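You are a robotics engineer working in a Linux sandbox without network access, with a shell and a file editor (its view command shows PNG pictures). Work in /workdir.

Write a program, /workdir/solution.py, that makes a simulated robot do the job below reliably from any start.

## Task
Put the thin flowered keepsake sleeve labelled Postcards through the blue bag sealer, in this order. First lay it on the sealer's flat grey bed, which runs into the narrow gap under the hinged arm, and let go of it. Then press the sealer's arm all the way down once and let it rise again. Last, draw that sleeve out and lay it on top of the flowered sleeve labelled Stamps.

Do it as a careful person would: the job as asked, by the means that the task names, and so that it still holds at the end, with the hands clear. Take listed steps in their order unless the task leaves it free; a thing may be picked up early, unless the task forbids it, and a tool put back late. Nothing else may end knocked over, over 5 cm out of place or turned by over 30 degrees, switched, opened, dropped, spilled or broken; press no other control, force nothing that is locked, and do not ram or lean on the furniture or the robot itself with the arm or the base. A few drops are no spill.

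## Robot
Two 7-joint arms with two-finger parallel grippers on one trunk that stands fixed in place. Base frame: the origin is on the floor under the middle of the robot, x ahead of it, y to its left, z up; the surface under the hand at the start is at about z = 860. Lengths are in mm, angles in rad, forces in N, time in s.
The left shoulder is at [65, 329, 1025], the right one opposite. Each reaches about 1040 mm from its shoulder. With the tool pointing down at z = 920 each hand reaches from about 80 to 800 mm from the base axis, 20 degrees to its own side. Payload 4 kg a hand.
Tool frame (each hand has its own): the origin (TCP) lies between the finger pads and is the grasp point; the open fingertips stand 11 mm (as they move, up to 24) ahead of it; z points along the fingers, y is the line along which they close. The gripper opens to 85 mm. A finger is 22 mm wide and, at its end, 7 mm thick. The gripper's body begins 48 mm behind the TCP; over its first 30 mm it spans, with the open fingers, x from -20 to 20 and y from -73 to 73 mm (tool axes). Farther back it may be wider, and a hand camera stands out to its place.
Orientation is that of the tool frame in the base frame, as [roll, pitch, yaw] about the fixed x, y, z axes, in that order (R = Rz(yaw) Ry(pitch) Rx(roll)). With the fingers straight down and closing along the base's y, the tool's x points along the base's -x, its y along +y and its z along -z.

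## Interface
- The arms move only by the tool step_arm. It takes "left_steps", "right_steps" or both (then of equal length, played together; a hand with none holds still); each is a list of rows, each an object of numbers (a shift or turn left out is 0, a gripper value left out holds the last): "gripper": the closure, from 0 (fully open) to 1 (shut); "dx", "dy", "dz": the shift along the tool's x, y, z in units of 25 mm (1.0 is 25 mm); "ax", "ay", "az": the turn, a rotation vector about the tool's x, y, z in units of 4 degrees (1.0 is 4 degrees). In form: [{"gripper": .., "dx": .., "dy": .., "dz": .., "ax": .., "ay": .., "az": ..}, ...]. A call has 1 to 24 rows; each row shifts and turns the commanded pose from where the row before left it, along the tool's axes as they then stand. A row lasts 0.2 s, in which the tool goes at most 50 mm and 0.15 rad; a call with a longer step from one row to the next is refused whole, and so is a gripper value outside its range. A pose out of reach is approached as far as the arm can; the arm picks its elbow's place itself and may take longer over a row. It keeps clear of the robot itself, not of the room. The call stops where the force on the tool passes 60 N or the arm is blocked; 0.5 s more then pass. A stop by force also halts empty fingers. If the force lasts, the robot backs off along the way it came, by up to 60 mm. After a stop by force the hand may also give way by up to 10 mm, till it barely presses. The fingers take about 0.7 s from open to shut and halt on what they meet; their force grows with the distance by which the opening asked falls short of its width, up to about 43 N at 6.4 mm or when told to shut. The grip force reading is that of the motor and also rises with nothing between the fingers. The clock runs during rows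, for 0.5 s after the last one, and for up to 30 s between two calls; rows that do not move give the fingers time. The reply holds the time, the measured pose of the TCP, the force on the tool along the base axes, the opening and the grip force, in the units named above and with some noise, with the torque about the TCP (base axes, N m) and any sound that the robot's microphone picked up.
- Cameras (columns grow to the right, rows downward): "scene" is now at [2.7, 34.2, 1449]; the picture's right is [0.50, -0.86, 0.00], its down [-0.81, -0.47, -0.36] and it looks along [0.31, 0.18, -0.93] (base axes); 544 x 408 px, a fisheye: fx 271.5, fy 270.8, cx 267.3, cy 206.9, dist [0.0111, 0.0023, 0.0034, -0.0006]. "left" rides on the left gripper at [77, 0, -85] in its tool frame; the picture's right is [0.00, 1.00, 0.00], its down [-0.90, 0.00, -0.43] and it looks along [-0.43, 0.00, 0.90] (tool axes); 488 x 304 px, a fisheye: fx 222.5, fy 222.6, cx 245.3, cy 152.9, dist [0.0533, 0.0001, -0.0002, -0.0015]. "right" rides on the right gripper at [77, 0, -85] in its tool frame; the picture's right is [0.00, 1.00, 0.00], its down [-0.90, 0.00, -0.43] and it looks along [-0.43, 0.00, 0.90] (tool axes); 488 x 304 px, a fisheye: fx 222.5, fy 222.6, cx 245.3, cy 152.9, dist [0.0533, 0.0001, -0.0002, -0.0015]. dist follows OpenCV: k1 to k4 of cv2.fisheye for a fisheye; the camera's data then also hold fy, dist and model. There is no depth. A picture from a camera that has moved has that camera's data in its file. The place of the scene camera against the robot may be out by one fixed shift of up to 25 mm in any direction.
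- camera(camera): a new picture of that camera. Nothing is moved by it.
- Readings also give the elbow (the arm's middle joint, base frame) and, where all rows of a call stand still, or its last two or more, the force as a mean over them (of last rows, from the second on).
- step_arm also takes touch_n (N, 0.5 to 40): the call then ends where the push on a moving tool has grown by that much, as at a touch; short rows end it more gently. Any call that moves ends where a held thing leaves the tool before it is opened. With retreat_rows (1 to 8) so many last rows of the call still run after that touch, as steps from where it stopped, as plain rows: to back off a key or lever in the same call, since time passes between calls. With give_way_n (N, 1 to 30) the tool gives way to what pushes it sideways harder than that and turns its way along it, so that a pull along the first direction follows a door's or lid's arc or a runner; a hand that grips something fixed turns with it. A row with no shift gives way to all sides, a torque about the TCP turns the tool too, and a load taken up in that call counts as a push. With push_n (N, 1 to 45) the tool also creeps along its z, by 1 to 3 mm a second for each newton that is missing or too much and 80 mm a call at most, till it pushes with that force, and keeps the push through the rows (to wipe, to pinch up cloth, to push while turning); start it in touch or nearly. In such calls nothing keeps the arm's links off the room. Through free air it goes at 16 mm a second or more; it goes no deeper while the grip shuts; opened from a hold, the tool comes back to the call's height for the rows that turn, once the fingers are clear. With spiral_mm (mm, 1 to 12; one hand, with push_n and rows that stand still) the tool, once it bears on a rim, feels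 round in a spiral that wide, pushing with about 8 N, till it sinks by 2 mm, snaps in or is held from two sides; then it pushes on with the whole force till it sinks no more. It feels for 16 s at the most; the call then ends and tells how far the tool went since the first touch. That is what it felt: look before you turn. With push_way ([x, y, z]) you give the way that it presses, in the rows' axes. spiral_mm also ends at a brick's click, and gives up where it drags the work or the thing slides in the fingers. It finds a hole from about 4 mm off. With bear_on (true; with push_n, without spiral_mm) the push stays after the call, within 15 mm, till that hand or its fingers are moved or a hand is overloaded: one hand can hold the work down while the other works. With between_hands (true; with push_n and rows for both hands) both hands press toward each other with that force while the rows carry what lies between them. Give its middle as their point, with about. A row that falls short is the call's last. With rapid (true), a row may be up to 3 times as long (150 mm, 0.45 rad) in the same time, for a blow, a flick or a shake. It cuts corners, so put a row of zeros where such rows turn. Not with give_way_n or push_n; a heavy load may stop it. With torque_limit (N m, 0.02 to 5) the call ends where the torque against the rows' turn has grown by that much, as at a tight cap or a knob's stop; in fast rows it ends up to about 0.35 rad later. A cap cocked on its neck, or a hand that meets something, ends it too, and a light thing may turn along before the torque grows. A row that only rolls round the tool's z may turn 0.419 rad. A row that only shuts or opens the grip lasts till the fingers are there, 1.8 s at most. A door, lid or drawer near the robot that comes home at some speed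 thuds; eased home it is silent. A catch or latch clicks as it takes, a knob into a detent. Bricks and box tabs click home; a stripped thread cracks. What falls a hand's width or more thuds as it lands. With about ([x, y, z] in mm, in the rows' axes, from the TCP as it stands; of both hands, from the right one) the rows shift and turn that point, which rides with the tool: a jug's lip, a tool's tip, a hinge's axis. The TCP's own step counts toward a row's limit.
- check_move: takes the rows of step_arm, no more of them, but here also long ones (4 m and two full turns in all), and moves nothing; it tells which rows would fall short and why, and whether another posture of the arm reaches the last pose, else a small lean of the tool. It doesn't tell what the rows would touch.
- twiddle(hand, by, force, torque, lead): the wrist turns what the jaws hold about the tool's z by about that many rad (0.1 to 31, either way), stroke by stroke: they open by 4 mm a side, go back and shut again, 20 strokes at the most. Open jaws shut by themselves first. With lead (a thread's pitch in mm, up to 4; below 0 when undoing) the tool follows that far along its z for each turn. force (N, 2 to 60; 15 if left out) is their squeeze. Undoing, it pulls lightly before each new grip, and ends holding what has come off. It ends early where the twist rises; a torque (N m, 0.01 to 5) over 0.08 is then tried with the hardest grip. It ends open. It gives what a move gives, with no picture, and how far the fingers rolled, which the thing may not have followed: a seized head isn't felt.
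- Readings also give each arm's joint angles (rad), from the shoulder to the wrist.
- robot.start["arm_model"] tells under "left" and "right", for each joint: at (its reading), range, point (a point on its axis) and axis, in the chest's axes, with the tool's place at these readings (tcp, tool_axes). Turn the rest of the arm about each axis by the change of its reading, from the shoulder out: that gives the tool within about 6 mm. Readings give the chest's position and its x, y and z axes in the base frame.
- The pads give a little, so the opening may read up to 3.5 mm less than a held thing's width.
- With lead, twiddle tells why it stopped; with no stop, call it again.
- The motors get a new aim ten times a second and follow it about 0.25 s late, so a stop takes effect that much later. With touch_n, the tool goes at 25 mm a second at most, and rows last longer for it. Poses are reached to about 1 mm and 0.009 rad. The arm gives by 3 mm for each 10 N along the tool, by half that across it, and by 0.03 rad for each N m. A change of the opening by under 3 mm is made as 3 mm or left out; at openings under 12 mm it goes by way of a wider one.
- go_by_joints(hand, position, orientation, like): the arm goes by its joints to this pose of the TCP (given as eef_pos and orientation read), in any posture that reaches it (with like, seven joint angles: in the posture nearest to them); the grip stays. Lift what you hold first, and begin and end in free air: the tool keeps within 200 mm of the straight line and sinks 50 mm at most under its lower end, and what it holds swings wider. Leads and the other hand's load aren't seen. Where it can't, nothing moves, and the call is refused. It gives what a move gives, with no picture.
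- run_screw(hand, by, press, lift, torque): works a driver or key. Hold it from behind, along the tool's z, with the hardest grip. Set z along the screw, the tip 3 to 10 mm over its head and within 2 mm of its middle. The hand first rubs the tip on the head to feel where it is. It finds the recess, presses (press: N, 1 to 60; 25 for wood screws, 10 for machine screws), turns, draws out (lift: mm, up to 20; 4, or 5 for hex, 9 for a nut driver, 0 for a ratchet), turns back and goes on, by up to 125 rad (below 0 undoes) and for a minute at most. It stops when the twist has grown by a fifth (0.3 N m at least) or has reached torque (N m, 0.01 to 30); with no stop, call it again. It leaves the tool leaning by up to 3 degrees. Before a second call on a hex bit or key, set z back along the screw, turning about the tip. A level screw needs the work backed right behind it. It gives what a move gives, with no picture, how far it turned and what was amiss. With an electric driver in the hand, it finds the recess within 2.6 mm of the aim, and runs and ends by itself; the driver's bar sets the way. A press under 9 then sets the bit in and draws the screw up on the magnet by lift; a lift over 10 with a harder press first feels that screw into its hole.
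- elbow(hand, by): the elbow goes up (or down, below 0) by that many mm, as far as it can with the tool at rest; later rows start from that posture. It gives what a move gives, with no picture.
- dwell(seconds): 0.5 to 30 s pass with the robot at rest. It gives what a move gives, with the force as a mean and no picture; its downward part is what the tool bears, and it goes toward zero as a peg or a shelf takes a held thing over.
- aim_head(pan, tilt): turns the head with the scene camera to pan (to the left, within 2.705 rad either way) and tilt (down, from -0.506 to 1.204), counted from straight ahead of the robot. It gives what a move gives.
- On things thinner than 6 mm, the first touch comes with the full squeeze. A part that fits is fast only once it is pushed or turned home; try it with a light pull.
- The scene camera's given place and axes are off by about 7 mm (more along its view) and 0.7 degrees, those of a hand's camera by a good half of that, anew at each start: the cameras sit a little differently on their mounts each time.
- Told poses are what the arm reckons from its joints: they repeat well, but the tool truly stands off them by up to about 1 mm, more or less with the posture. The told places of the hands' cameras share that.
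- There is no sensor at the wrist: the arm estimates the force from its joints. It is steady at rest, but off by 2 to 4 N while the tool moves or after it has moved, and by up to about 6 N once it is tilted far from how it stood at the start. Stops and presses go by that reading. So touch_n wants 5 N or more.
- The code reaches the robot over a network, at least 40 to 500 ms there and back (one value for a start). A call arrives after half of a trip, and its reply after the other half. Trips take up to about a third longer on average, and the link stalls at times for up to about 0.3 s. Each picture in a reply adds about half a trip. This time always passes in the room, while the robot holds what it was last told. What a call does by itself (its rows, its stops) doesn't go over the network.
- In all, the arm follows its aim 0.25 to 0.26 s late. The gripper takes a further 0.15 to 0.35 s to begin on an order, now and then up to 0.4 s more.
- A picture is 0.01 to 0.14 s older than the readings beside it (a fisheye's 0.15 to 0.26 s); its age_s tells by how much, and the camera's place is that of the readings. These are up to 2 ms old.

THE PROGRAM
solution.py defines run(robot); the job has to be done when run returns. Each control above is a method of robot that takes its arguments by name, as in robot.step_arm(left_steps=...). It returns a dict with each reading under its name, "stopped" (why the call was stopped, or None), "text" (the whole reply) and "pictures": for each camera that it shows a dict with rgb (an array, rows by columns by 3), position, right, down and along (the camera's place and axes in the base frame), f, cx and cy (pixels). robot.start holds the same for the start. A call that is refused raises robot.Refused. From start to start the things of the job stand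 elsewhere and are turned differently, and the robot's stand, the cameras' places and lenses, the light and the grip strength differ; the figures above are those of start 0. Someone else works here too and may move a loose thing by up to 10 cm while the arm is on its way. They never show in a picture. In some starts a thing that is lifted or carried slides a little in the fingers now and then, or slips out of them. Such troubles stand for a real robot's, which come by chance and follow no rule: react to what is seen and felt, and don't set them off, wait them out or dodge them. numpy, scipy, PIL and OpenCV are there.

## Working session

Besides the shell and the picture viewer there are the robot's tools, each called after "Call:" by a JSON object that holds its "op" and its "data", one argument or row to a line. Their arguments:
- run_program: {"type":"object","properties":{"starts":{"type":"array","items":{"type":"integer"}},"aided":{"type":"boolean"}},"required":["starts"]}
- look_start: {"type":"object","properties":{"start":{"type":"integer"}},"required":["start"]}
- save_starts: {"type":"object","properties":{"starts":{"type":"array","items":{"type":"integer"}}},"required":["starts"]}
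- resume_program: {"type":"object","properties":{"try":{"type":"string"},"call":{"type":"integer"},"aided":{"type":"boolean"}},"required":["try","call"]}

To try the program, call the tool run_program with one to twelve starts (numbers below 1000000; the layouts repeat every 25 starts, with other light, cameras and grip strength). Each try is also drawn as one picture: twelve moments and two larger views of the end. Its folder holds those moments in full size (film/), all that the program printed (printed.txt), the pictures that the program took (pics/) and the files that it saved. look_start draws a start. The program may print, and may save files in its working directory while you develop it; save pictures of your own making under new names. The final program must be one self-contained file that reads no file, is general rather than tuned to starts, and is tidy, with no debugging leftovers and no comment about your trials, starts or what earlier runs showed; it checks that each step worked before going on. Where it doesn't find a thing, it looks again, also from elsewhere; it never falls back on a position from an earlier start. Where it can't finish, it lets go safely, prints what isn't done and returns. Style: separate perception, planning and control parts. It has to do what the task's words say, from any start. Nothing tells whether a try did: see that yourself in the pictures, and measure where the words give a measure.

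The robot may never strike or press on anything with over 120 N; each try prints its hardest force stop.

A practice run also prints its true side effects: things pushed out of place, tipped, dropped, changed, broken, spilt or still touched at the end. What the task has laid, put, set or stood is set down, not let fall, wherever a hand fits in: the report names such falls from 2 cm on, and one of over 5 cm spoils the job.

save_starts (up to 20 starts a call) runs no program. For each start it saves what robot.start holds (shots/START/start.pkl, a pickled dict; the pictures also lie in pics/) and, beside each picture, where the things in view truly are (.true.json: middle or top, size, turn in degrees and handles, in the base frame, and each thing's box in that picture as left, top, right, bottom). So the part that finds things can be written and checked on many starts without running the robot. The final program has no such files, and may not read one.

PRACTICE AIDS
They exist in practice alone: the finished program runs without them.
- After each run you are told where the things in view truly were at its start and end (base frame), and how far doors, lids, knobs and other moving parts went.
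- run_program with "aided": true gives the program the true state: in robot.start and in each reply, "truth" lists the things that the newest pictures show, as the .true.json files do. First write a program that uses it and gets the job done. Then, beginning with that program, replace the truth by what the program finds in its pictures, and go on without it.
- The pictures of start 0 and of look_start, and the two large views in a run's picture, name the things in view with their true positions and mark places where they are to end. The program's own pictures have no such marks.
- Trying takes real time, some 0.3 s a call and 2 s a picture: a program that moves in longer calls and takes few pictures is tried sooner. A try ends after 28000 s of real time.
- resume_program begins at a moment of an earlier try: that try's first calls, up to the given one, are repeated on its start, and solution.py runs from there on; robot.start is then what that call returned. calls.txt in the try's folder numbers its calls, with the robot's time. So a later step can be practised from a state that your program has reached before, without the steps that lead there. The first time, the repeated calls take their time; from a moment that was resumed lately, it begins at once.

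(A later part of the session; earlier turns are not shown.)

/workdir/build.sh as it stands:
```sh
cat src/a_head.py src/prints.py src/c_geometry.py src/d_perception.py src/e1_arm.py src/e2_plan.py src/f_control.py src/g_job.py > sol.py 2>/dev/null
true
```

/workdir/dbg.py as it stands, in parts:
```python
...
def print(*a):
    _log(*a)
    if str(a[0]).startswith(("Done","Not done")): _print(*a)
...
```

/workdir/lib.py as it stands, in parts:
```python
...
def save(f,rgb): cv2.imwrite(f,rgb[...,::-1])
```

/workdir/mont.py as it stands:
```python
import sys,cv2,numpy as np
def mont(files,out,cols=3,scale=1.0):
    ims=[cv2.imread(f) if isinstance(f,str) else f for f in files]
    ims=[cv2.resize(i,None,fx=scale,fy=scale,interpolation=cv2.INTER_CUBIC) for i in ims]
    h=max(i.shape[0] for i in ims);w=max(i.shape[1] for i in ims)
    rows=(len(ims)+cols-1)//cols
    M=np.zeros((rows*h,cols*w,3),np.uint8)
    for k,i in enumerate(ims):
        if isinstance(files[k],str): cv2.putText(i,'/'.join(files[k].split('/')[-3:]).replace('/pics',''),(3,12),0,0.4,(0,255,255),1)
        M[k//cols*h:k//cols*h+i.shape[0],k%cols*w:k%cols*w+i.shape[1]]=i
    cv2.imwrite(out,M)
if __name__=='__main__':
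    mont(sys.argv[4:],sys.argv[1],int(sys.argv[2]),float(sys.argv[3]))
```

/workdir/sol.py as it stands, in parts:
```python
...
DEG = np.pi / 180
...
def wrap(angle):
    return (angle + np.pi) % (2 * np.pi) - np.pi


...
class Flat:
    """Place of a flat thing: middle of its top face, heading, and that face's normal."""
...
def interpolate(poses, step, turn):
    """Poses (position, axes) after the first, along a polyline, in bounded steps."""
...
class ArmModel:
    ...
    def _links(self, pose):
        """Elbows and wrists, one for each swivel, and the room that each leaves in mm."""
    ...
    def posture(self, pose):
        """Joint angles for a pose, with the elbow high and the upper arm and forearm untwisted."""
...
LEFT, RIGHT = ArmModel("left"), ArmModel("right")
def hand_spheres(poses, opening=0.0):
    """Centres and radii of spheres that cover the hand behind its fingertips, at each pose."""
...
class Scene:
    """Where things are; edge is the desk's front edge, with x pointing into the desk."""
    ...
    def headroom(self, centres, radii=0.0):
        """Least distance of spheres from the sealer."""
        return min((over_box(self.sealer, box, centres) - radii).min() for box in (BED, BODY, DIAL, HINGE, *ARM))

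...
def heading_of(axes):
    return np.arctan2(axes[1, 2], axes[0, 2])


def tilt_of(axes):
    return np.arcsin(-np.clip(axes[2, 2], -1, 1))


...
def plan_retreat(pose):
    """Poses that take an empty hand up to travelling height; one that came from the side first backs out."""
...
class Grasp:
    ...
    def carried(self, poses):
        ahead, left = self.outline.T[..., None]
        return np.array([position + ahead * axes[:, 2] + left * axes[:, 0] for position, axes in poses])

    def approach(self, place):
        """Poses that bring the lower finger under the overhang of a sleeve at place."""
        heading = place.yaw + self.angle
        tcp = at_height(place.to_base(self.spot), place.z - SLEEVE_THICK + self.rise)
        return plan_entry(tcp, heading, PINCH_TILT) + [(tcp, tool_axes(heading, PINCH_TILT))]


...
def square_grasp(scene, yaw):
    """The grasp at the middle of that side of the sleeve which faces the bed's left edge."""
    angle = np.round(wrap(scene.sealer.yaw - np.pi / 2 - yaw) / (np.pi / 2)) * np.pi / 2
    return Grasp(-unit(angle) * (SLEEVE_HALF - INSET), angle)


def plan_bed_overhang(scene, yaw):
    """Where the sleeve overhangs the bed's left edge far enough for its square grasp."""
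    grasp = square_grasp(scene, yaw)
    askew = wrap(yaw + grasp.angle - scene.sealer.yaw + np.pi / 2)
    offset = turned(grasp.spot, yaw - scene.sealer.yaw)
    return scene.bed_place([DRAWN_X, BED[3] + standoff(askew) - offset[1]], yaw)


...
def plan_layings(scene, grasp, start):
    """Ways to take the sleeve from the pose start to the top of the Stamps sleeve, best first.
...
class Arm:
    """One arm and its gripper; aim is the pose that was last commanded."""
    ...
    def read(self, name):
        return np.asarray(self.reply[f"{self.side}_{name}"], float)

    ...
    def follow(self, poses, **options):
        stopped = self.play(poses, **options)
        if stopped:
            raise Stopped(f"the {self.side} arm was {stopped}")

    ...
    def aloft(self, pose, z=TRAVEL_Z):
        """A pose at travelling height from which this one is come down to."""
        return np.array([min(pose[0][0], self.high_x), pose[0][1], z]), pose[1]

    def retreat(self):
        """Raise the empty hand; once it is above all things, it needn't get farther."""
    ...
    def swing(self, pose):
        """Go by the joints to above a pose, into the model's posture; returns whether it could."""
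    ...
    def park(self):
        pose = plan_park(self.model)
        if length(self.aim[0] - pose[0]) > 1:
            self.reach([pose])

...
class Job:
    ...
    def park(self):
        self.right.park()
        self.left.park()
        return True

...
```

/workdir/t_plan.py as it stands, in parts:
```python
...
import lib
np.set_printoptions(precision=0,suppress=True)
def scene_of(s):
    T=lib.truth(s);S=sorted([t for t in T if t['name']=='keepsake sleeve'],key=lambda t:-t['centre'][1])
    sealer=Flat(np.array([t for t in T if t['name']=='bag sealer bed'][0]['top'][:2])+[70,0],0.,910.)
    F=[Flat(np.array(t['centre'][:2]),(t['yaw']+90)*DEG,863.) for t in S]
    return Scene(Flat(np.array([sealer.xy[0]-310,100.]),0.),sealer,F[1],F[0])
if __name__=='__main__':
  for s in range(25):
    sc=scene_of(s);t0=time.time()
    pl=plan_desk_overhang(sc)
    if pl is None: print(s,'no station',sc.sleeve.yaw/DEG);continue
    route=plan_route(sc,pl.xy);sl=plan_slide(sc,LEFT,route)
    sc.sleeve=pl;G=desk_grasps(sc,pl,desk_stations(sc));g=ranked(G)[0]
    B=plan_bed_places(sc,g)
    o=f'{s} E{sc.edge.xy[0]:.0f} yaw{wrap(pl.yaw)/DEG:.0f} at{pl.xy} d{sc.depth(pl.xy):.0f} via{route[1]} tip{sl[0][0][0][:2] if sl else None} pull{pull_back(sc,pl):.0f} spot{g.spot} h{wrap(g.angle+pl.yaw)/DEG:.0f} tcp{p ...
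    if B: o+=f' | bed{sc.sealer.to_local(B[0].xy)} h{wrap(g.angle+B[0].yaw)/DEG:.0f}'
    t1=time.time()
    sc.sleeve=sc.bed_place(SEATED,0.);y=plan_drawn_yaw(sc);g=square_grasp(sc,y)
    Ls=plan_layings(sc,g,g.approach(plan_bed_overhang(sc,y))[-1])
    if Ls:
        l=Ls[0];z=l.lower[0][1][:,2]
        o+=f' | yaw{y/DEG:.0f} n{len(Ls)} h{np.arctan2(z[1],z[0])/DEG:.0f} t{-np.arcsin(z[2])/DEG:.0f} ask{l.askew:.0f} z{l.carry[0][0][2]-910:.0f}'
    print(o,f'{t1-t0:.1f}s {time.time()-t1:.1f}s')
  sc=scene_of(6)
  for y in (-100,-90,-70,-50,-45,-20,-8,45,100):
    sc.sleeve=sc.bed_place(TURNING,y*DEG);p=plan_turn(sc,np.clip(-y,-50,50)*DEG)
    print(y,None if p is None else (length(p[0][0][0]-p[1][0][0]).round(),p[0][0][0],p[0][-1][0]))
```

```bash
cd /workdir && cat > t_c.py <<'E'
from t_plan import *
import sys
for s in map(int,sys.argv[1:]):
    sc=scene_of(s);y=0.
    g=square_grasp(sc,y);st=g.approach(plan_bed_overhang(sc,y))
    l=plan_layings(sc,g,st[-1])[0]
    print(s,[(p,round(heading_of(r)/DEG),round(tilt_of(r)/DEG)) for p,r in l.carry])
    P=interpolate([st[-1]]+l.carry,40,.3)
    for p in P:
        c,r=hand_spheres([p]);d=[sc.headroom(c[0,i],r[i]) for i in range(len(r))]
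        e,w,_=LEFT._links(p)
        print(p[0],round(heading_of(p[1])/DEG),'hand',round(min(d)),int(np.argmin(d)),'sleeve',round(sc.headroom(g.carried([p]))),'wrist',w[0],np.round(LEFT.posture(p),1).tolist())
E
python t_c.py 21; grep -n -A3 "carry_to_stamps" runs/025_start46/log.txt | head -5; ls runs/025_start46/film; cat runs/025_start46/printed.txt | head
```

```text
21 [(array([308., 300., 980.]), -90, 18), (array([ 308., -145.,  980.]), -90, 24), (array([ 351., -189.,  980.]), -5, 24)]
[308. 300. 955.] -90 hand 49 10 sleeve 21 wrist [ 308.  603. 1019.] [-0.8, 0.8, -0.0, 2.1, -0.7, 1.5, 1.4]
[308. 300. 980.] -90 hand 68 10 sleeve 33 wrist [ 308.  594. 1076.] [-0.8, 0.6, -0.0, 2.1, -0.7, 1.5, 1.3]
[308. 263. 980.] -90 hand 45 5 sleeve 33 wrist [ 308.  556. 1078.] [-0.7, 0.6, 0.0, 2.2, -0.8, 1.5, 1.3]
[308. 226. 980.] -90 hand 27 5 sleeve 32 wrist [ 308.  518. 1081.] [-0.6, 0.6, -0.0, 2.3, -0.9, 1.4, 1.3]
[308. 189. 980.] -90 hand 26 5 sleeve 31 wrist [ 308.  480. 1083.] [-0.5, 0.5, 0.0, 2.4, -1.0, 1.4, 1.4]
[308. 152. 980.] -90 hand 26 5 sleeve 30 wrist [ 308.  442. 1086.] [-0.4, 0.5, -0.0, 2.4, -1.1, 1.3, 1.4]
[308. 114. 980.] -90 hand 26 5 sleeve 29 wrist [ 308.  404. 1088.] [-0.3, 0.5, 0.0, 2.5, -1.2, 1.3, 1.4]
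[308.  77. 980.] -90 hand 29 5 sleeve 29 wrist [ 308.  366. 1091.] [-0.1, 0.5, 0.0, 2.5, -1.4, 1.2, 1.4]
[308.  40. 980.] -90 hand 33 5 sleeve 29 wrist [ 308.  328. 1093.] [0.0, 0.5, 0.0, 2.5, -1.5, 1.2, 1.4]
[308.   3. 980.] -90 hand 33 5 sleeve 33 wrist [ 308.  290. 1096.] [0.2, 0.5, 0.0, 2.5, 1.5, -1.2, -1.8]
[308. -34. 980.] -90 hand 35 11 sleeve 42 wrist [ 308.  252. 1098.] [0.3, 0.5, 0.0, 2.4, 1.4, -1.1, -1.8]
[308. -71. 980.] -90 hand 38 11 sleeve 54 wrist [ 308.  214. 1101.] [0.4, 0.5, 0.0, 2.4, 1.3, -1.1, -1.9]
[ 308. -108.  980.] -90 hand 54 5 sleeve 79 wrist [ 308.  176. 1103.] [0.6, 0.5, -0.0, 2.3, 1.2, -1.0, -1.9]
[ 308. -145.  980.] -90 hand 64 5 sleeve 111 wrist [ 308.  137. 1106.] [0.7, 0.5, -0.0, 2.3, 1.1, -0.9, -1.9]
[ 317. -154.  980.] -73 hand 71 5 sleeve 94 wrist [ 234.  116. 1106.] [0.9, 0.4, 0.0, 2.4, 0.5, -0.9, -1.7]
[ 325. -163.  980.] -56 hand 85 12 sleeve 84 wrist [ 167.   71. 1106.] [1.2, 0.4, -0.0, 2.4, -0.2, -0.8, -1.5]
[ 334. -172.  980.] -39 hand 96 12 sleeve 82 wrist [ 114.    6. 1106.] [1.4, 0.5, -0.0, 2.2, -0.9, -0.9, -1.2]
[ 342. -181.  980.] -22 hand 120 5 sleeve 78 wrist [  80.  -75. 1106.] [1.2, 0.6, -0.4, 2.0, -1.4, -1.2, -0.9]
[ 351. -189.  980.] -5 hand 139 5 sleeve 68 wrist [  69. -165. 1106.] [1.3, 0.8, -0.4, 1.7, 1.5, 1.4, 2.3]
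46:295#214 >> carry_to_stamps 
47-316#224 pinch w 2.8 q [-1.3, 1.2, -0.8, 2.0, -0.4, 1.2, 0.9]
48-331#230     TRUE bag se(382,106,902 y0 t0) keepsa(407,-193,952 y85 t24)
49-331#230 in_hand (403,-191,956 y84 t24) expected (396,-191,960 y84 t24)
00_0s.png
01_40s.png
02_85s.png
03_133s.png
04_207s.png
05_307s.png
06_409s.png
07_451s.png
08_495s.png
09_539s.png
10_583s.png
11_606s.png
Done.
```

```bash
cd /workdir && python mont.py /tmp/m.png 2 1.3 runs/025_start46/pics/256_left.png runs/025_start46/pics/266_scene.png runs/025_start46/pics/248_left.png runs/025_start46/pics/241_left.png
```

```text
(no output)
```

View /tmp/m.png

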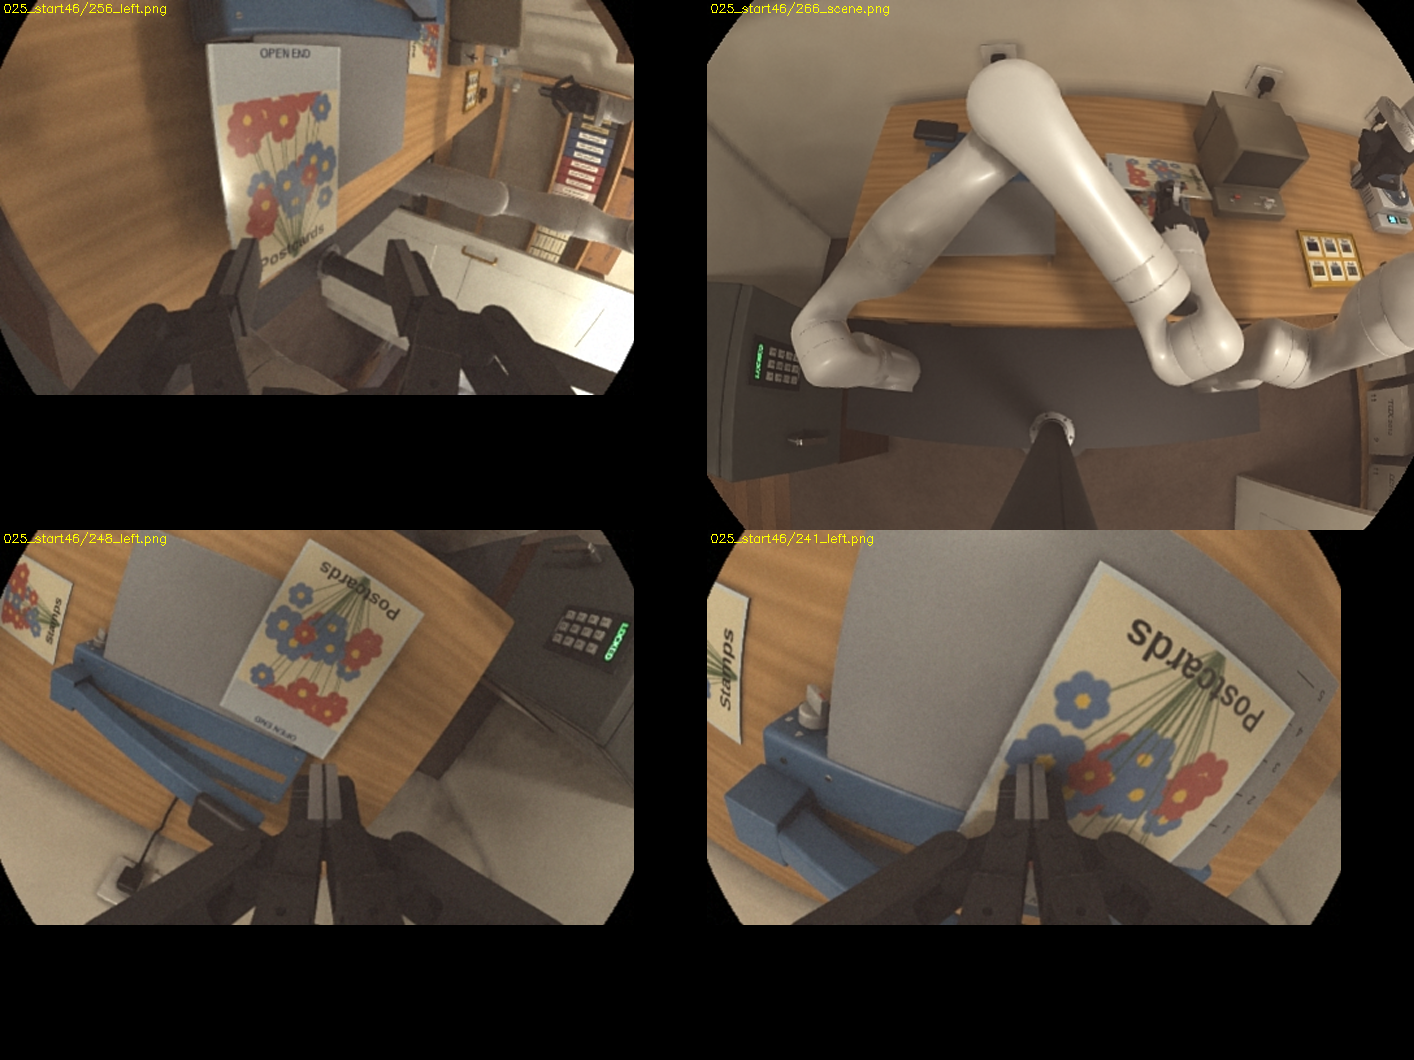

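```bash
cd /workdir
python - <<'E'
from t_plan import *
L=[(scene_of(s).sealer.xy.round().tolist(),scene_of(s).stamps.xy.round().tolist(),round(float(scene_of(s).stamps.yaw),2)) for s in range(25)]
open('x_lay.py','w').write(f'LAY={L}\n'+'''
np.set_printoptions(precision=0,suppress=True)
def run(robot):
    F=open('log.txt','w')
    bed=[t for t in robot.start['truth'] if t['name']=='bag sealer bed'][0]['top']
    left,right=Arm(robot,LEFT),Arm(robot,RIGHT)
    left.high_x=right.high_x=bed[0]-10
    right.park();left.park()
    post=LEFT.posture
    def flipped(p):
        q=post(p);q[4:]=wrap(q[4:]*[1,-1,1]+[np.pi,0,np.pi]);return q
    def go(poses,step,turn,rec,sc,n=6):
        P=interpolate([left.aim,*poses],step,turn)
        for i in range(0,len(P),n):
            try: left.follow(P[i:i+n])
            finally:
                e=left.read('elbow');p,r=left.pose;w=p-309.5*r[:,2]
                pts=np.array([e+k*(x-e) for k in np.linspace(0,1,9) for x in (w,LEFT.shoulder)])
                rec.append(np.r_[left.read('joint angles'),e[2],sc.headroom(pts),p])
    for s in range(25):
        a,b,y=LAY[s]
        if abs(a[0]-70-bed[0])+abs(a[1]-bed[1])>10: continue
        sc=Scene(Flat(np.array([a[0]-310,100.]),0.),Flat(np.array(a),0.,910.),Flat(np.array(b),y,866.),None)
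        g=square_grasp(sc,0.)
        ap=g.approach(plan_bed_overhang(sc,0.))
        for l in plan_layings(sc,g,ap[-1])[:1]+plan_layings(replace(sc,stamps=replace(sc.stamps,yaw=y+np.pi/2)),g,ap[-1])[:1]:
            LEFT.posture=flipped
            left.swing(left.aloft(ap[0]));LEFT.posture=post
            rec=[];marks=[];res='ok'
            try:
                for poses,step,turn in (([left.aloft(ap[0])]+ap,20,.14),(l.carry,15,.07),([l.lower[0]],12,.1),([l.lower[10],l.lower[-1]],5,.04),(plan_retreat(l.lower[-1]),25,.14)):
                    go(poses,step,turn,rec,sc);marks.append(len(rec)-1)
            except Trouble as t: res=f'{type(t).__name__}@{len(marks)}'
            R=np.array(rec)
            np.save(f'rec_{s}_{heading_of(l.lower[0][1])/DEG:.0f}.npy',R)
            q=lambda v:' '.join(f'{x:.1f}' for x in v)
            print(f'{s} h{heading_of(l.lower[0][1])/DEG:.0f} t{tilt_of(l.lower[0][1])/DEG:.0f} {res} elb{R[:,7].min():.0f} clr{R[:,8].min():.0f} |',' | '.join(q(R[m,[2,4,5,6]]) for m in (marks[0],marks[min(2,len(marks)-1)],-1)),'| q5',q([R[:,4].min(),R[:,4].max()]),'q7',q([R[:,6].min(),R[:,6].max()]),file=F,flush=True)
            try: left.retreat()
            except Trouble: pass
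''')
E
sh build.sh; cat sol.py x_lay.py > solution.py
```

```text
(no output)
```

Call:
{"op": "run_program", "data": {
  "starts": [0,1,2,4,9,15],
  "aided": true
}}

```text
start 0: the program ran to its end; ended at 452 s after 182 calls; force stops 0; side effects: none; picture: runs/026_start0/film.png
truly, at the start (base frame, mm): keepsake sleeve middle [242.0, 149.0, 861.0], turned 1.0 degrees; bag sealer bed top [440.0, 195.0, 910.0], turned 90.0 degrees; bag sealer arm middle [510.0, 201.0, 976.0], turned to -0.0 degrees (shut 0.0, open 16.0); keepsake sleeve middle [330.0, -182.0, 861.0], turned 109.0 degrees; bag sealer timer dial middle [456.0, 45.0, 884.0], turned to 0.0 degrees (shut 0.0, open 120.0); bag sealer middle [432.0, 180.0, 902.0], turned -90.0 degrees; slide viewer power switch middle [445.0, -330.0, 909.0], turned to -0.0 degrees (shut 0.0, open 40.0); slide viewer middle [540.0, -380.0, 945.0], turned -90.0 degrees; bag sealer cord middle [689.0, 187.0, 875.0]; bag sealer plug middle [788.0, 180.0, 970.0], turned -90.0 degrees; slide viewer focus dial middle [442.0, -415.0, 903.0], turned to 0.0 degrees (shut 0.0, open 180.0)
truly, at the end (base frame, mm): keepsake sleeve middle [242.0, 149.0, 861.0], turned 1.0 degrees; bag sealer bed top [440.0, 195.0, 910.0], turned 90.0 degrees; bag sealer arm middle [510.0, 201.0, 976.0], turned to -0.0 degrees (shut 0.0, open 16.0); keepsake sleeve middle [327.0, -183.0, 861.0], turned 109.0 degrees; photo slide middle [300.0, -550.0, 865.0], turned -90.0 degrees; photo slide middle [360.0, -550.0, 865.0], turned -90.0 degrees; photo slide middle [300.0, -610.0, 865.0], turned -90.0 degrees; slide tray middle [330.0, -610.0, 866.0], turned 90.0 degrees; photo slide middle [360.0, -610.0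, 865.0], turned -90.0 degrees; slide viewer focus dial middle [442.0, -415.0, 903.0], turned to 0.0 degrees (shut 0.0, open 180.0); bag sealer timer dial middle [456.0, 45.0, 884.0], turned to 0.0 degrees (shut 0.0, open 120.0); photo slide middle [300.0, -670.0, 865.0], turned -90.0 degrees; photo slide middle [360.0, -670.0, 865.0], turned -90.0 degrees; slide viewer power switch middle [445.0, -330.0, 909.0], turned to -0.0 degrees (shut 0.0, open 40.0); slide viewer middle [540.0, -380.0, 945.0], turned -90.0 degrees; bag sealer middle [432.0, 180.0, 902.0], turned -90.0 degrees
truly, parts that move: bag sealer arm turns from 0 (shut) to 16 (open) degrees: -0 at the start, -0 to -0 on the way, -0 at the end; bag sealer timer dial turns from 0 (shut) to 120 (open) degrees: 0 at the start, 0 to 0 on the way, 0 at the end; slide viewer power switch turns from 0 (shut) to 40 (open) degrees: -0 at the start, -0 to -0 on the way, -0 at the end; slide viewer focus dial turns from 0 (shut) to 180 (open) degrees: 0 at the start, 0 to 0 on the way, 0 at the end

start 1: the program ran to its end; ended at 213 s after 88 calls; force stops 0; side effects: none; picture: runs/026_start1/film.png
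truly, at the start (base frame, mm): keepsake sleeve middle [190.0, 68.0, 861.0], turned -180.0 degrees; bag sealer bed top [390.0, 95.0, 910.0], turned 90.0 degrees; bag sealer arm middle [460.0, 101.0, 976.0], turned to -0.0 degrees (shut 0.0, open 16.0); keepsake sleeve middle [306.0, -199.0, 861.0], turned 98.0 degrees; bag sealer middle [382.0, 80.0, 902.0], turned -90.0 degrees; bag sealer timer dial middle [406.0, -55.0, 884.0], turned to 0.0 degrees (shut 0.0, open 120.0); slide viewer power switch middle [395.0, -430.0, 909.0], turned to -0.0 degrees (shut 0.0, open 40.0); bag sealer cord middle [639.0, 87.0, 875.0]; small carton middle [620.0, -120.0, 1560.0], turned -89.0 degrees; bag sealer plug middle [738.0, 80.0, 970.0], turned -90.0 degrees
truly, at the end (base frame, mm): keepsake sleeve middle [190.0, 68.0, 861.0], turned -180.0 degrees; bag sealer bed top [390.0, 95.0, 910.0], turned 90.0 degrees; bag sealer arm middle [460.0, 101.0, 976.0], turned to -0.0 degrees (shut 0.0, open 16.0); keepsake sleeve middle [304.0, -200.0, 861.0], turned 98.0 degrees; slide viewer focus dial middle [392.0, -515.0, 903.0], turned to 0.0 degrees (shut 0.0, open 180.0); slide viewer power switch middle [395.0, -430.0, 909.0], turned to -0.0 degrees (shut 0.0, open 40.0); slide viewer middle [490.0, -480.0, 945.0], turned -90.0 degrees; photo slide middle [310.0, -650.0, 865.0], turned -90.0 degrees; photo slide middle [250.0, -650.0, 865.0], turned -90.0 degrees; photo slide middle [310.0, -710.0, 865.0], turned -90.0 degrees; slide tray middle [280.0, -710.0, 866.0], turned 90.0 degrees; photo slide middle [250.0, -710.0, 865.0], turned -90.0 degrees; bag sealer timer dial middle [406.0, -55.0, 884.0], turned to 0.0 degrees (shut 0.0, open 120.0); photo slide middle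 [310.0, -770.0, 865.0], turned -90.0 degrees; photo slide middle [250.0, -770.0, 865.0], turned -90.0 degrees; bag sealer middle [382.0, 80.0, 902.0], turned -90.0 degrees
truly, parts that move: bag sealer arm turns from 0 (shut) to 16 (open) degrees: -0 at the start, -0 to -0 on the way, -0 at the end; bag sealer timer dial turns from 0 (shut) to 120 (open) degrees: 0 at the start, 0 to 0 on the way, 0 at the end; slide viewer power switch turns from 0 (shut) to 40 (open) degrees: -0 at the start, -0 to -0 on the way, -0 at the end; slide viewer focus dial turns from 0 (shut) to 180 (open) degrees: 0 at the start, 0 to 0 on the way, 0 at the end

start 2: the program ran to its end; ended at 625 s after 286 calls; force stops 0; side effects: none; picture: runs/026_start2/film.png
truly, at the start (base frame, mm): keepsake sleeve middle [190.0, 117.0, 861.0], turned -180.0 degrees; bag sealer bed top [390.0, 145.0, 910.0], turned 90.0 degrees; bag sealer arm middle [460.0, 151.0, 976.0], turned to -0.0 degrees (shut 0.0, open 16.0); keepsake sleeve middle [393.0, -226.0, 861.0], turned 101.0 degrees; bag sealer middle [382.0, 130.0, 902.0], turned -90.0 degrees; bag sealer timer dial middle [406.0, -5.0, 884.0], turned to 0.0 degrees (shut 0.0, open 120.0); slide viewer power switch middle [395.0, -380.0, 909.0], turned to -0.0 degrees (shut 0.0, open 40.0); bag sealer cord middle [639.0, 136.0, 875.0]; small carton middle [620.0, -70.0, 1560.0], turned -89.0 degrees; slide viewer middle [490.0, -430.0, 945.0], turned -90.0 degrees; bag sealer plug middle [738.0, 130.0, 970.0], turned -90.0 degrees
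truly, at the end (base frame, mm): keepsake sleeve middle [190.0, 117.0, 861.0], turned -180.0 degrees; bag sealer bed top [398.0, 147.0, 910.0], turned 93.0 degrees; bag sealer arm middle [468.0, 156.0, 976.0], turned to -0.0 degrees (shut 0.0, open 16.0); keepsake sleeve middle [390.0, -225.0, 861.0], turned 101.0 degrees; slide viewer focus dial middle [392.0, -465.0, 903.0], turned to 0.0 degrees (shut 0.0, open 180.0); photo slide middle [310.0, -600.0, 865.0], turned -90.0 degrees; slide viewer power switch middle [395.0, -380.0, 909.0], turned to -0.0 degrees (shut 0.0, open 40.0); photo slide middle [250.0, -600.0, 865.0], turned -90.0 degrees; slide viewer middle [490.0, -430.0, 945.0], turned -90.0 degrees; photo slide middle [310.0, -660.0, 865.0], turned -90.0 degrees; slide tray middle [280.0, -660.0, 866.0], turned 90.0 degrees; photo slide middle [250.0, -660.0, 865.0], turned -90.0 degrees; photo slide middle [310.0, -720.0, 865.0], turned -90.0 degrees; bag sealer timer dial middle [423.0, -2.0, 884.0], turned to 0.0 degrees (shut 0.0, open 120.0); photo slide middle [250.0, -720.0, 865.0], turned -90.0 degrees; bag sealer middle [391.0, 131.0, 902.0], turned -87.0 degrees
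truly, parts that move: bag sealer arm turns from 0 (shut) to 16 (open) degrees: -0 at the start, -0 to -0 on the way, -0 at the end; bag sealer timer dial turns from 0 (shut) to 120 (open) degrees: 0 at the start, 0 to 0 on the way, 0 at the end; slide viewer power switch turns from 0 (shut) to 40 (open) degrees: -0 at the start, -0 to -0 on the way, -0 at the end; slide viewer focus dial turns from 0 (shut) to 180 (open) degrees: 0 at the start, 0 to 0 on the way, 0 at the end

start 4: the program ran to its end; ended at 824 s after 356 calls; force stops 0; side effects: none; picture: runs/026_start4/film.png
truly, at the start (base frame, mm): keepsake sleeve middle [250.0, 151.0, 861.0], turned -9.0 degrees; bag sealer bed top [440.0, 145.0, 910.0], turned 90.0 degrees; bag sealer arm middle [510.0, 151.0, 976.0], turned to -0.0 degrees (shut 0.0, open 16.0); keepsake sleeve middle [279.0, -354.0, 861.0], turned 40.0 degrees; bag sealer middle [432.0, 130.0, 902.0], turned -90.0 degrees; bag sealer timer dial middle [456.0, -5.0, 884.0], turned to 0.0 degrees (shut 0.0, open 120.0); bag sealer cord middle [689.0, 136.0, 875.0]; bag sealer plug middle [788.0, 130.0, 970.0], turned -90.0 degrees; slide viewer power switch middle [445.0, -380.0, 909.0], turned to -0.0 degrees (shut 0.0, open 40.0)
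truly, at the end (base frame, mm): keepsake sleeve middle [250.0, 151.0, 861.0], turned -9.0 degrees; bag sealer bed top [440.0, 145.0, 910.0], turned 90.0 degrees; bag sealer arm middle [510.0, 151.0, 976.0], turned to -0.0 degrees (shut 0.0, open 16.0); keepsake sleeve middle [279.0, -354.0, 861.0], turned 40.0 degrees; slide viewer focus dial middle [442.0, -465.0, 903.0], turned to 0.0 degrees (shut 0.0, open 180.0); photo slide middle [300.0, -600.0, 865.0], turned -90.0 degrees; photo slide middle [360.0, -600.0, 865.0], turned -90.0 degrees; slide tray middle [330.0, -660.0, 866.0], turned 90.0 degrees; photo slide middle [300.0, -660.0, 865.0], turned -90.0 degrees; photo slide middle [360.0, -660.0, 865.0], turned -90.0 degrees; slide viewer power switch middle [445.0, -380.0, 909.0], turned to -0.0 degrees (shut 0.0, open 40.0); photo slide middle [300.0, -720.0, 865.0], turned -90.0 degrees; photo slide middle [360.0, -720.0, 865.0], turned -90.0 degrees; slide viewer middle [540.0, -430.0, 945.0], turned -90.0 degrees; bag sealer timer dial middle [456.0, -5.0, 884.0], turned to 0.0 degrees (shut 0.0, open 120.0); brass bangle middle [290.0, -870.0, 866.0], turned 90.0 degrees
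truly, parts that move: bag sealer arm turns from 0 (shut) to 16 (open) degrees: -0 at the start, -0 to -0 on the way, -0 at the end; bag sealer timer dial turns from 0 (shut) to 120 (open) degrees: 0 at the start, 0 to 0 on the way, 0 at the end; slide viewer power switch turns from 0 (shut) to 40 (open) degrees: -0 at the start, -0 to -0 on the way, -0 at the end; slide viewer focus dial turns from 0 (shut) to 180 (open) degrees: 0 at the start, 0 to 0 on the way, 0 at the end

start 9: the program ran to its end; ended at 314 s after 128 calls; force stops 0; side effects: none; picture: runs/026_start9/film.png
truly, at the start (base frame, mm): keepsake sleeve middle [191.0, 76.0, 861.0], turned -178.0 degrees; bag sealer bed top [390.0, 195.0, 910.0], turned 90.0 degrees; bag sealer arm middle [460.0, 201.0, 976.0], turned to -0.0 degrees (shut 0.0, open 16.0); keepsake sleeve middle [256.0, -158.0, 861.0], turned 116.0 degrees; bag sealer middle [382.0, 180.0, 902.0], turned -90.0 degrees; bag sealer timer dial middle [406.0, 45.0, 884.0], turned to 0.0 degrees (shut 0.0, open 120.0)
truly, at the end (base frame, mm): keepsake sleeve middle [191.0, 76.0, 861.0], turned -178.0 degrees; bag sealer bed top [390.0, 195.0, 910.0], turned 90.0 degrees; bag sealer arm middle [460.0, 201.0, 976.0], turned to -0.0 degrees (shut 0.0, open 16.0); keepsake sleeve middle [256.0, -158.0, 861.0], turned 116.0 degrees; photo slide middle [310.0, -550.0, 865.0], turned -90.0 degrees; slide viewer focus dial middle [392.0, -415.0, 903.0], turned to 0.0 degrees (shut 0.0, open 180.0); photo slide middle [310.0, -610.0, 865.0], turned -90.0 degrees; bag sealer timer dial middle [406.0, 45.0, 884.0], turned to 0.0 degrees (shut 0.0, open 120.0); photo slide middle [250.0, -550.0,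 865.0], turned -90.0 degrees; slide tray middle [280.0, -610.0, 866.0], turned 90.0 degrees; photo slide middle [250.0, -610.0, 865.0], turned -90.0 degrees; photo slide middle [310.0, -670.0, 865.0], turned -90.0 degrees; photo slide middle [250.0, -670.0, 865.0], turned -90.0 degrees; slide viewer middle [490.0, -380.0, 945.0], turned -90.0 degrees; slide viewer power switch middle [395.0, -330.0, 909.0], turned to -0.0 degrees (shut 0.0, open 40.0); bag sealer middle [382.0, 180.0, 902.0], turned -90.0 degrees
truly, parts that move: bag sealer arm turns from 0 (shut) to 16 (open) degrees: -0 at the start, -0 to -0 on the way, -0 at the end; bag sealer timer dial turns from 0 (shut) to 120 (open) degrees: 0 at the start, 0 to 0 on the way, 0 at the end; slide viewer focus dial turns from 0 (shut) to 180 (open) degrees: 0 at the start, 0 to 0 on the way, 0 at the end; ultrasonic cleaner lid turns from 0 (shut) to 100 (open) degrees: -0 at the start, -0 to -0 on the way, -0 at the end; slide viewer power switch turns from 0 (shut) to 40 (open) degrees: -0 at the start, -0 to -0 on the way, -0 at the end

start 15: the program ran to its end; ended at 109 s after 52 calls; force stops 0; side effects: none; picture: runs/026_start15/film.png
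truly, at the start (base frame, mm): keepsake sleeve middle [305.0, 132.0, 861.0], turned -5.0 degrees; bag sealer bed top [490.0, 145.0, 910.0], turned 90.0 degrees; bag sealer arm middle [560.0, 151.0, 976.0], turned to -0.0 degrees (shut 0.0, open 16.0); keepsake sleeve middle [535.0, -143.0, 861.0], turned 78.0 degrees; bag sealer timer dial middle [506.0, -5.0, 884.0], turned to 0.0 degrees (shut 0.0, open 120.0); bag sealer middle [482.0, 130.0, 902.0], turned -90.0 degrees; slide viewer power switch middle [495.0, -380.0, 909.0], turned to -0.0 degrees (shut 0.0, open 40.0)
truly, at the end (base frame, mm): keepsake sleeve middle [305.0, 132.0, 861.0], turned -5.0 degrees; bag sealer bed top [490.0, 145.0, 910.0], turned 90.0 degrees; bag sealer arm middle [560.0, 151.0, 976.0], turned to -0.0 degrees (shut 0.0, open 16.0); keepsake sleeve middle [535.0, -143.0, 861.0], turned 78.0 degrees; photo slide middle [350.0, -600.0, 865.0], turned -90.0 degrees; photo slide middle [410.0, -600.0, 865.0], turned -90.0 degrees; bag sealer timer dial middle [506.0, -5.0, 884.0], turned to 0.0 degrees (shut 0.0, open 120.0); slide viewer focus dial middle [492.0, -465.0, 903.0], turned to 0.0 degrees (shut 0.0, open 180.0); photo slide middle [350.0, -660.0, 865.0], turned -90.0 degrees; slide tray middle [380.0, -660.0, 866.0], turned 90.0 degrees; photo slide middle [410.0, -660.0, 865.0], turned -90.0 degrees; photo slide middle [350.0, -720.0, 865.0], turned -90.0 degrees; slide viewer power switch middle [495.0, -380.0, 909.0], turned to -0.0 degrees (shut 0.0, open 40.0); photo slide middle [410.0, -720.0, 865.0], turned -90.0 degrees; slide viewer middle [590.0, -430.0, 945.0], turned -90.0 degrees; bag sealer middle [482.0, 130.0, 902.0], turned -90.0 degrees
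truly, parts that move: bag sealer arm turns from 0 (shut) to 16 (open) degrees: -0 at the start, -0 to -0 on the way, -0 at the end; bag sealer timer dial turns from 0 (shut) to 120 (open) degrees: 0 at the start, 0 to 0 on the way, 0 at the end; slide viewer power switch turns from 0 (shut) to 40 (open) degrees: -0 at the start, -0 to -0 on the way, -0 at the end; slide viewer focus dial turns from 0 (shut) to 180 (open) degrees: 0 at the start, 0 to 0 on the way, 0 at the end
```

```bash
cd /workdir; cat runs/026_*/log.txt | sort -n -k1,1
```

```text
0 h-75 t33 ok elb1262 clr168 | -0.1 2.4 -1.7 -1.8 | -0.3 0.5 -0.7 -1.6 | -1.0 0.4 0.6 -1.6 | q5 0.4 2.8 q7 -2.6 -1.6
0 h0 t42 Short@1 elb1263 clr192 | 0.1 2.4 -1.7 -1.7 | 0.1 2.4 -1.7 -1.7 | 0.6 0.6 0.8 -3.1 | q5 0.4 2.8 q7 -3.1 -1.7
1 h-5 t42 ok elb1276 clr188 | 0.0 2.3 -1.5 -1.6 | 0.0 -2.2 -1.1 -0.5 | -0.3 -2.7 -1.3 -0.0 | q5 -2.7 2.6 q7 -2.8 -0.0
1 h-80 t42 ok elb1277 clr205 | 0.0 2.3 -1.5 -1.6 | -0.3 1.0 -0.3 -2.1 | -1.3 0.7 1.0 -1.9 | q5 0.7 2.6 q7 -2.8 -1.6
2 h-10 t24 ok elb1276 clr139 | 0.0 2.4 -1.6 -1.6 | -0.0 -1.7 -1.2 -0.9 | -0.5 -2.5 -1.5 0.1 | q5 -2.5 2.7 q7 -2.4 0.1
2 h-80 t42 Short@3 elb1274 clr182 | 0.0 2.4 -1.6 -1.6 | -0.4 1.6 -0.3 -2.6 | 1.2 1.6 -1.1 -3.1 | q5 1.6 2.7 q7 -3.1 -1.6
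3 h-105 t42 Short@4 elb1188 clr160 | 0.0 2.3 -1.5 -1.6 | -0.2 2.1 -0.7 -2.8 | 1.8 1.6 -1.9 -3.1 | q5 1.6 2.6 q7 -3.1 -1.6
3 h-20 t24 ok elb1278 clr138 | 0.0 2.3 -1.5 -1.6 | -0.1 -1.6 -1.2 -0.9 | -0.6 -2.4 -1.5 0.3 | q5 -2.4 2.6 q7 -2.5 0.3
4 h-120 t24 ok elb1259 clr97 | -0.1 -0.8 1.6 1.4 | -0.4 -1.2 0.9 0.7 | 0.1 -0.5 1.5 -0.3 | q5 -1.7 -0.1 q7 -0.3 1.6
4 h-50 t33 ok elb1268 clr184 | -0.1 2.4 -1.6 -1.8 | 0.2 -1.1 -0.5 -1.0 | -0.4 -2.5 -0.9 0.6 | q5 -2.5 2.7 q7 -2.7 0.6
5 h-55 t42 ok elb1275 clr181 | 0.0 2.4 -1.6 -1.6 | 0.3 1.0 -0.3 -2.6 | -1.0 0.7 1.1 -2.0 | q5 0.7 2.7 q7 -3.1 -1.6
5 h0 t24 ok elb1276 clr139 | 0.0 2.4 -1.6 -1.6 | -0.0 -1.7 -1.2 -0.8 | -0.5 -2.5 -1.6 0.1 | q5 -2.5 2.7 q7 -2.4 0.1
6 h-70 t42 Short@3 elb1268 clr168 | -0.1 2.4 -1.6 -1.8 | -0.3 1.5 -0.3 -2.6 | 1.2 1.6 -1.1 -3.1 | q5 1.5 2.7 q7 -3.1 -1.8
6 h5 t24 ok elb1269 clr138 | -0.1 2.4 -1.6 -1.8 | -0.1 -1.8 -1.2 -0.8 | -0.5 -2.4 -1.6 0.1 | q5 -2.4 2.7 q7 -2.7 0.1
7 h-120 t33 ok elb1269 clr106 | -0.1 2.4 -1.6 -1.8 | -0.4 2.1 -0.8 -2.5 | 0.4 2.4 -1.2 -3.1 | q5 2.0 2.8 q7 -3.1 -1.8
7 h-65 t33 ok elb1270 clr190 | -0.1 2.3 -1.6 -1.8 | -0.0 -0.2 -0.7 -1.5 | 0.4 -0.1 0.6 -1.5 | q5 -0.3 2.7 q7 -2.7 -1.4
8 h-5 t33 ok elb1274 clr153 | 0.0 2.4 -1.6 -1.6 | 0.1 -2.0 -1.1 -0.7 | -0.3 -2.5 -1.2 -0.1 | q5 -2.5 2.7 q7 -2.4 -0.1
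8 h-85 t42 Short@3 elb1204 clr172 | 0.0 2.4 -1.6 -1.6 | -0.5 1.7 -0.3 -2.6 | 1.6 1.6 -1.6 -3.1 | q5 1.6 2.7 q7 -3.1 -1.6
9 h-120 t33 ok elb1269 clr102 | 0.1 2.5 -1.7 -1.6 | -0.3 2.0 -0.9 -2.3 | 0.2 2.5 -1.1 -3.0 | q5 1.8 2.7 q7 -3.0 -1.6
9 h-65 t42 ok elb1268 clr202 | -0.0 2.5 -1.6 -1.7 | 0.3 -0.0 -0.4 -1.6 | 0.0 0.0 0.8 -1.7 | q5 -0.1 2.7 q7 -2.7 -1.5
10 h-110 t24 Short@4 elb1269 clr110 | -0.1 2.4 -1.6 -1.8 | -0.5 1.7 -0.7 -2.3 | 1.5 1.7 -1.7 -3.1 | q5 1.6 2.7 q7 -3.1 -1.8
10 h-45 t24 ok elb1269 clr174 | -0.1 2.4 -1.6 -1.8 | -0.0 -1.1 -0.9 -1.1 | -0.5 -2.6 -1.3 0.8 | q5 -2.6 2.7 q7 -2.7 0.8
11 h-120 t33 ok elb1268 clr127 | -0.1 2.4 -1.6 -1.8 | -0.5 2.2 -0.8 -2.6 | 0.5 2.4 -1.2 -3.1 | q5 1.1 2.7 q7 -3.1 -1.8
11 h-35 t42 Short@1 elb1268 clr202 | -0.1 2.4 -1.6 -1.8 | -0.1 2.4 -1.6 -1.8 | 0.9 0.5 0.2 -2.7 | q5 0.5 2.7 q7 -3.1 -1.8
12 h-110 t42 ok elb1264 clr147 | 0.0 2.4 -1.7 -1.8 | -0.3 2.2 -0.9 -2.6 | 0.8 2.5 -1.2 -3.0 | q5 1.9 2.8 q7 -3.0 -1.8
12 h-25 t42 Short@2 elb1262 clr183 | -0.1 2.4 -1.6 -1.8 | 1.4 -0.3 0.3 -2.0 | 1.2 0.3 0.1 -2.7 | q5 -0.3 2.8 q7 -2.8 -1.8
13 h-15 t33 ok elb1262 clr154 | -0.1 2.4 -1.7 -1.8 | 0.2 -1.4 -0.7 -1.0 | -0.3 -2.5 -0.9 0.3 | q5 -2.5 2.8 q7 -2.5 0.3
13 h10 t24 ok elb1262 clr148 | -0.1 2.4 -1.6 -1.8 | -0.2 -1.8 -1.4 -0.9 | -0.6 -2.4 -1.6 -0.1 | q5 -2.4 2.8 q7 -2.6 -0.1
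14 h-20 t33 ok elb1268 clr152 | -0.0 2.5 -1.6 -1.7 | 0.1 -1.5 -0.8 -1.0 | -0.3 -2.5 -0.9 0.2 | q5 -2.5 2.7 q7 -2.3 0.2
14 h-85 t42 ok elb1245 clr164 | 0.1 2.5 -1.7 -1.7 | -0.4 1.8 -0.4 -2.6 | 1.8 1.9 -1.7 -3.1 | q5 1.7 2.7 q7 -3.1 -1.7
15 h-15 t24 ok elb1258 clr149 | -0.2 2.3 -1.6 -1.9 | 0.0 -1.1 -0.9 -1.2 | -0.4 -2.6 -1.2 0.5 | q5 -2.6 2.7 q7 -2.7 0.5
15 h-40 t24 ok elb1258 clr139 | -0.2 2.3 -1.6 -1.9 | -0.2 -0.2 -1.0 -1.4 | 0.8 -0.2 1.0 -1.5 | q5 -0.5 2.7 q7 -2.7 -1.2
16 h-120 t33 ok elb1269 clr102 | -0.1 2.4 -1.6 -1.8 | -0.4 2.1 -0.9 -2.4 | 0.3 2.5 -1.2 -3.0 | q5 2.0 2.7 q7 -3.0 -1.8
16 h-65 t42 ok elb1270 clr226 | -0.1 2.4 -1.6 -1.8 | 0.4 0.4 -0.3 -2.0 | -0.4 0.2 0.8 -1.8 | q5 0.2 2.7 q7 -2.7 -1.8
17 h-25 t42 Short@1 elb1275 clr186 | 0.0 2.4 -1.6 -1.6 | 0.0 2.4 -1.6 -1.6 | 0.6 0.9 0.4 -3.1 | q5 0.9 2.7 q7 -3.1 -1.6
17 h-95 t24 Short@4 elb1275 clr130 | 0.0 2.4 -1.6 -1.6 | -0.4 0.9 -0.8 -1.6 | 1.6 1.9 -1.4 -3.1 | q5 0.9 2.7 q7 -3.1 -1.6
18 h-120 t33 ok elb1269 clr97 | -0.0 2.5 -1.6 -1.7 | -0.4 2.1 -0.9 -2.3 | 0.0 2.6 -1.1 -3.0 | q5 1.8 2.7 q7 -3.0 -1.7
18 h-50 t42 ok elb1269 clr202 | 0.1 2.5 -1.7 -1.6 | -0.4 -1.1 -0.6 -0.9 | -0.8 -2.8 -0.8 0.8 | q5 -2.8 2.7 q7 -2.7 0.8
19 h-40 t24 ok elb1268 clr138 | -0.1 2.4 -1.6 -1.8 | -0.2 -0.6 -1.1 -1.4 | -0.4 -2.8 -1.0 1.0 | q5 -2.8 2.8 q7 -2.7 1.0
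19 h-5 t24 ok elb1269 clr138 | -0.1 2.3 -1.6 -1.8 | -0.1 -1.7 -1.2 -0.9 | -0.5 -2.5 -1.5 0.1 | q5 -2.5 2.8 q7 -2.7 0.1
20 h-5 t24 ok elb1269 clr138 | -0.1 2.4 -1.6 -1.8 | -0.1 -1.7 -1.2 -0.9 | -0.5 -2.5 -1.5 0.0 | q5 -2.5 2.7 q7 -2.7 0.0
20 h-95 t42 ok elb1268 clr159 | -0.1 2.4 -1.6 -1.8 | -0.4 2.1 -0.6 -2.8 | 1.6 1.9 -1.7 -3.1 | q5 1.8 2.7 q7 -3.1 -1.8
21 h-5 t24 ok elb1275 clr138 | 0.0 2.4 -1.6 -1.6 | -0.1 -1.7 -1.2 -0.9 | -0.5 -2.5 -1.5 0.1 | q5 -2.5 2.7 q7 -2.4 0.1
21 h-80 t42 Short@3 elb1260 clr162 | 0.0 2.4 -1.5 -1.6 | -0.5 1.7 -0.3 -2.6 | 1.4 1.6 -1.3 -3.1 | q5 1.6 2.7 q7 -3.1 -1.6
22 h-20 t42 Short@1 elb1276 clr194 | 0.0 2.4 -1.5 -1.6 | 0.0 2.4 -1.5 -1.6 | 0.9 0.5 0.2 -2.7 | q5 0.5 2.7 q7 -3.0 -1.6
22 h-80 t33 ok elb1274 clr194 | -0.0 2.4 -1.6 -1.6 | -0.1 0.4 -0.6 -1.7 | -0.8 0.4 0.6 -1.7 | q5 0.4 2.7 q7 -2.4 -1.6
23 h-120 t33 ok elb1275 clr101 | 0.0 2.4 -1.6 -1.6 | -0.4 2.0 -0.9 -2.3 | 0.3 2.5 -1.1 -3.0 | q5 2.0 2.7 q7 -3.0 -1.6
23 h-75 t42 ok elb1275 clr220 | 0.0 2.4 -1.5 -1.6 | 0.1 0.5 -0.4 -1.9 | -1.0 0.4 0.8 -1.8 | q5 0.4 2.7 q7 -3.1 -1.6
24 h-30 t24 ok elb1263 clr139 | 0.1 2.4 -1.7 -1.8 | -0.1 -0.7 -1.1 -1.4 | -0.3 -2.8 -1.0 0.9 | q5 -2.8 2.8 q7 -2.5 0.9
24 h10 t24 ok elb1256 clr140 | -0.2 2.5 -1.6 -1.9 | -0.3 -1.7 -1.4 -0.9 | -0.6 -2.4 -1.7 -0.1 | q5 -2.4 2.8 q7 -2.6 -0.1
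```

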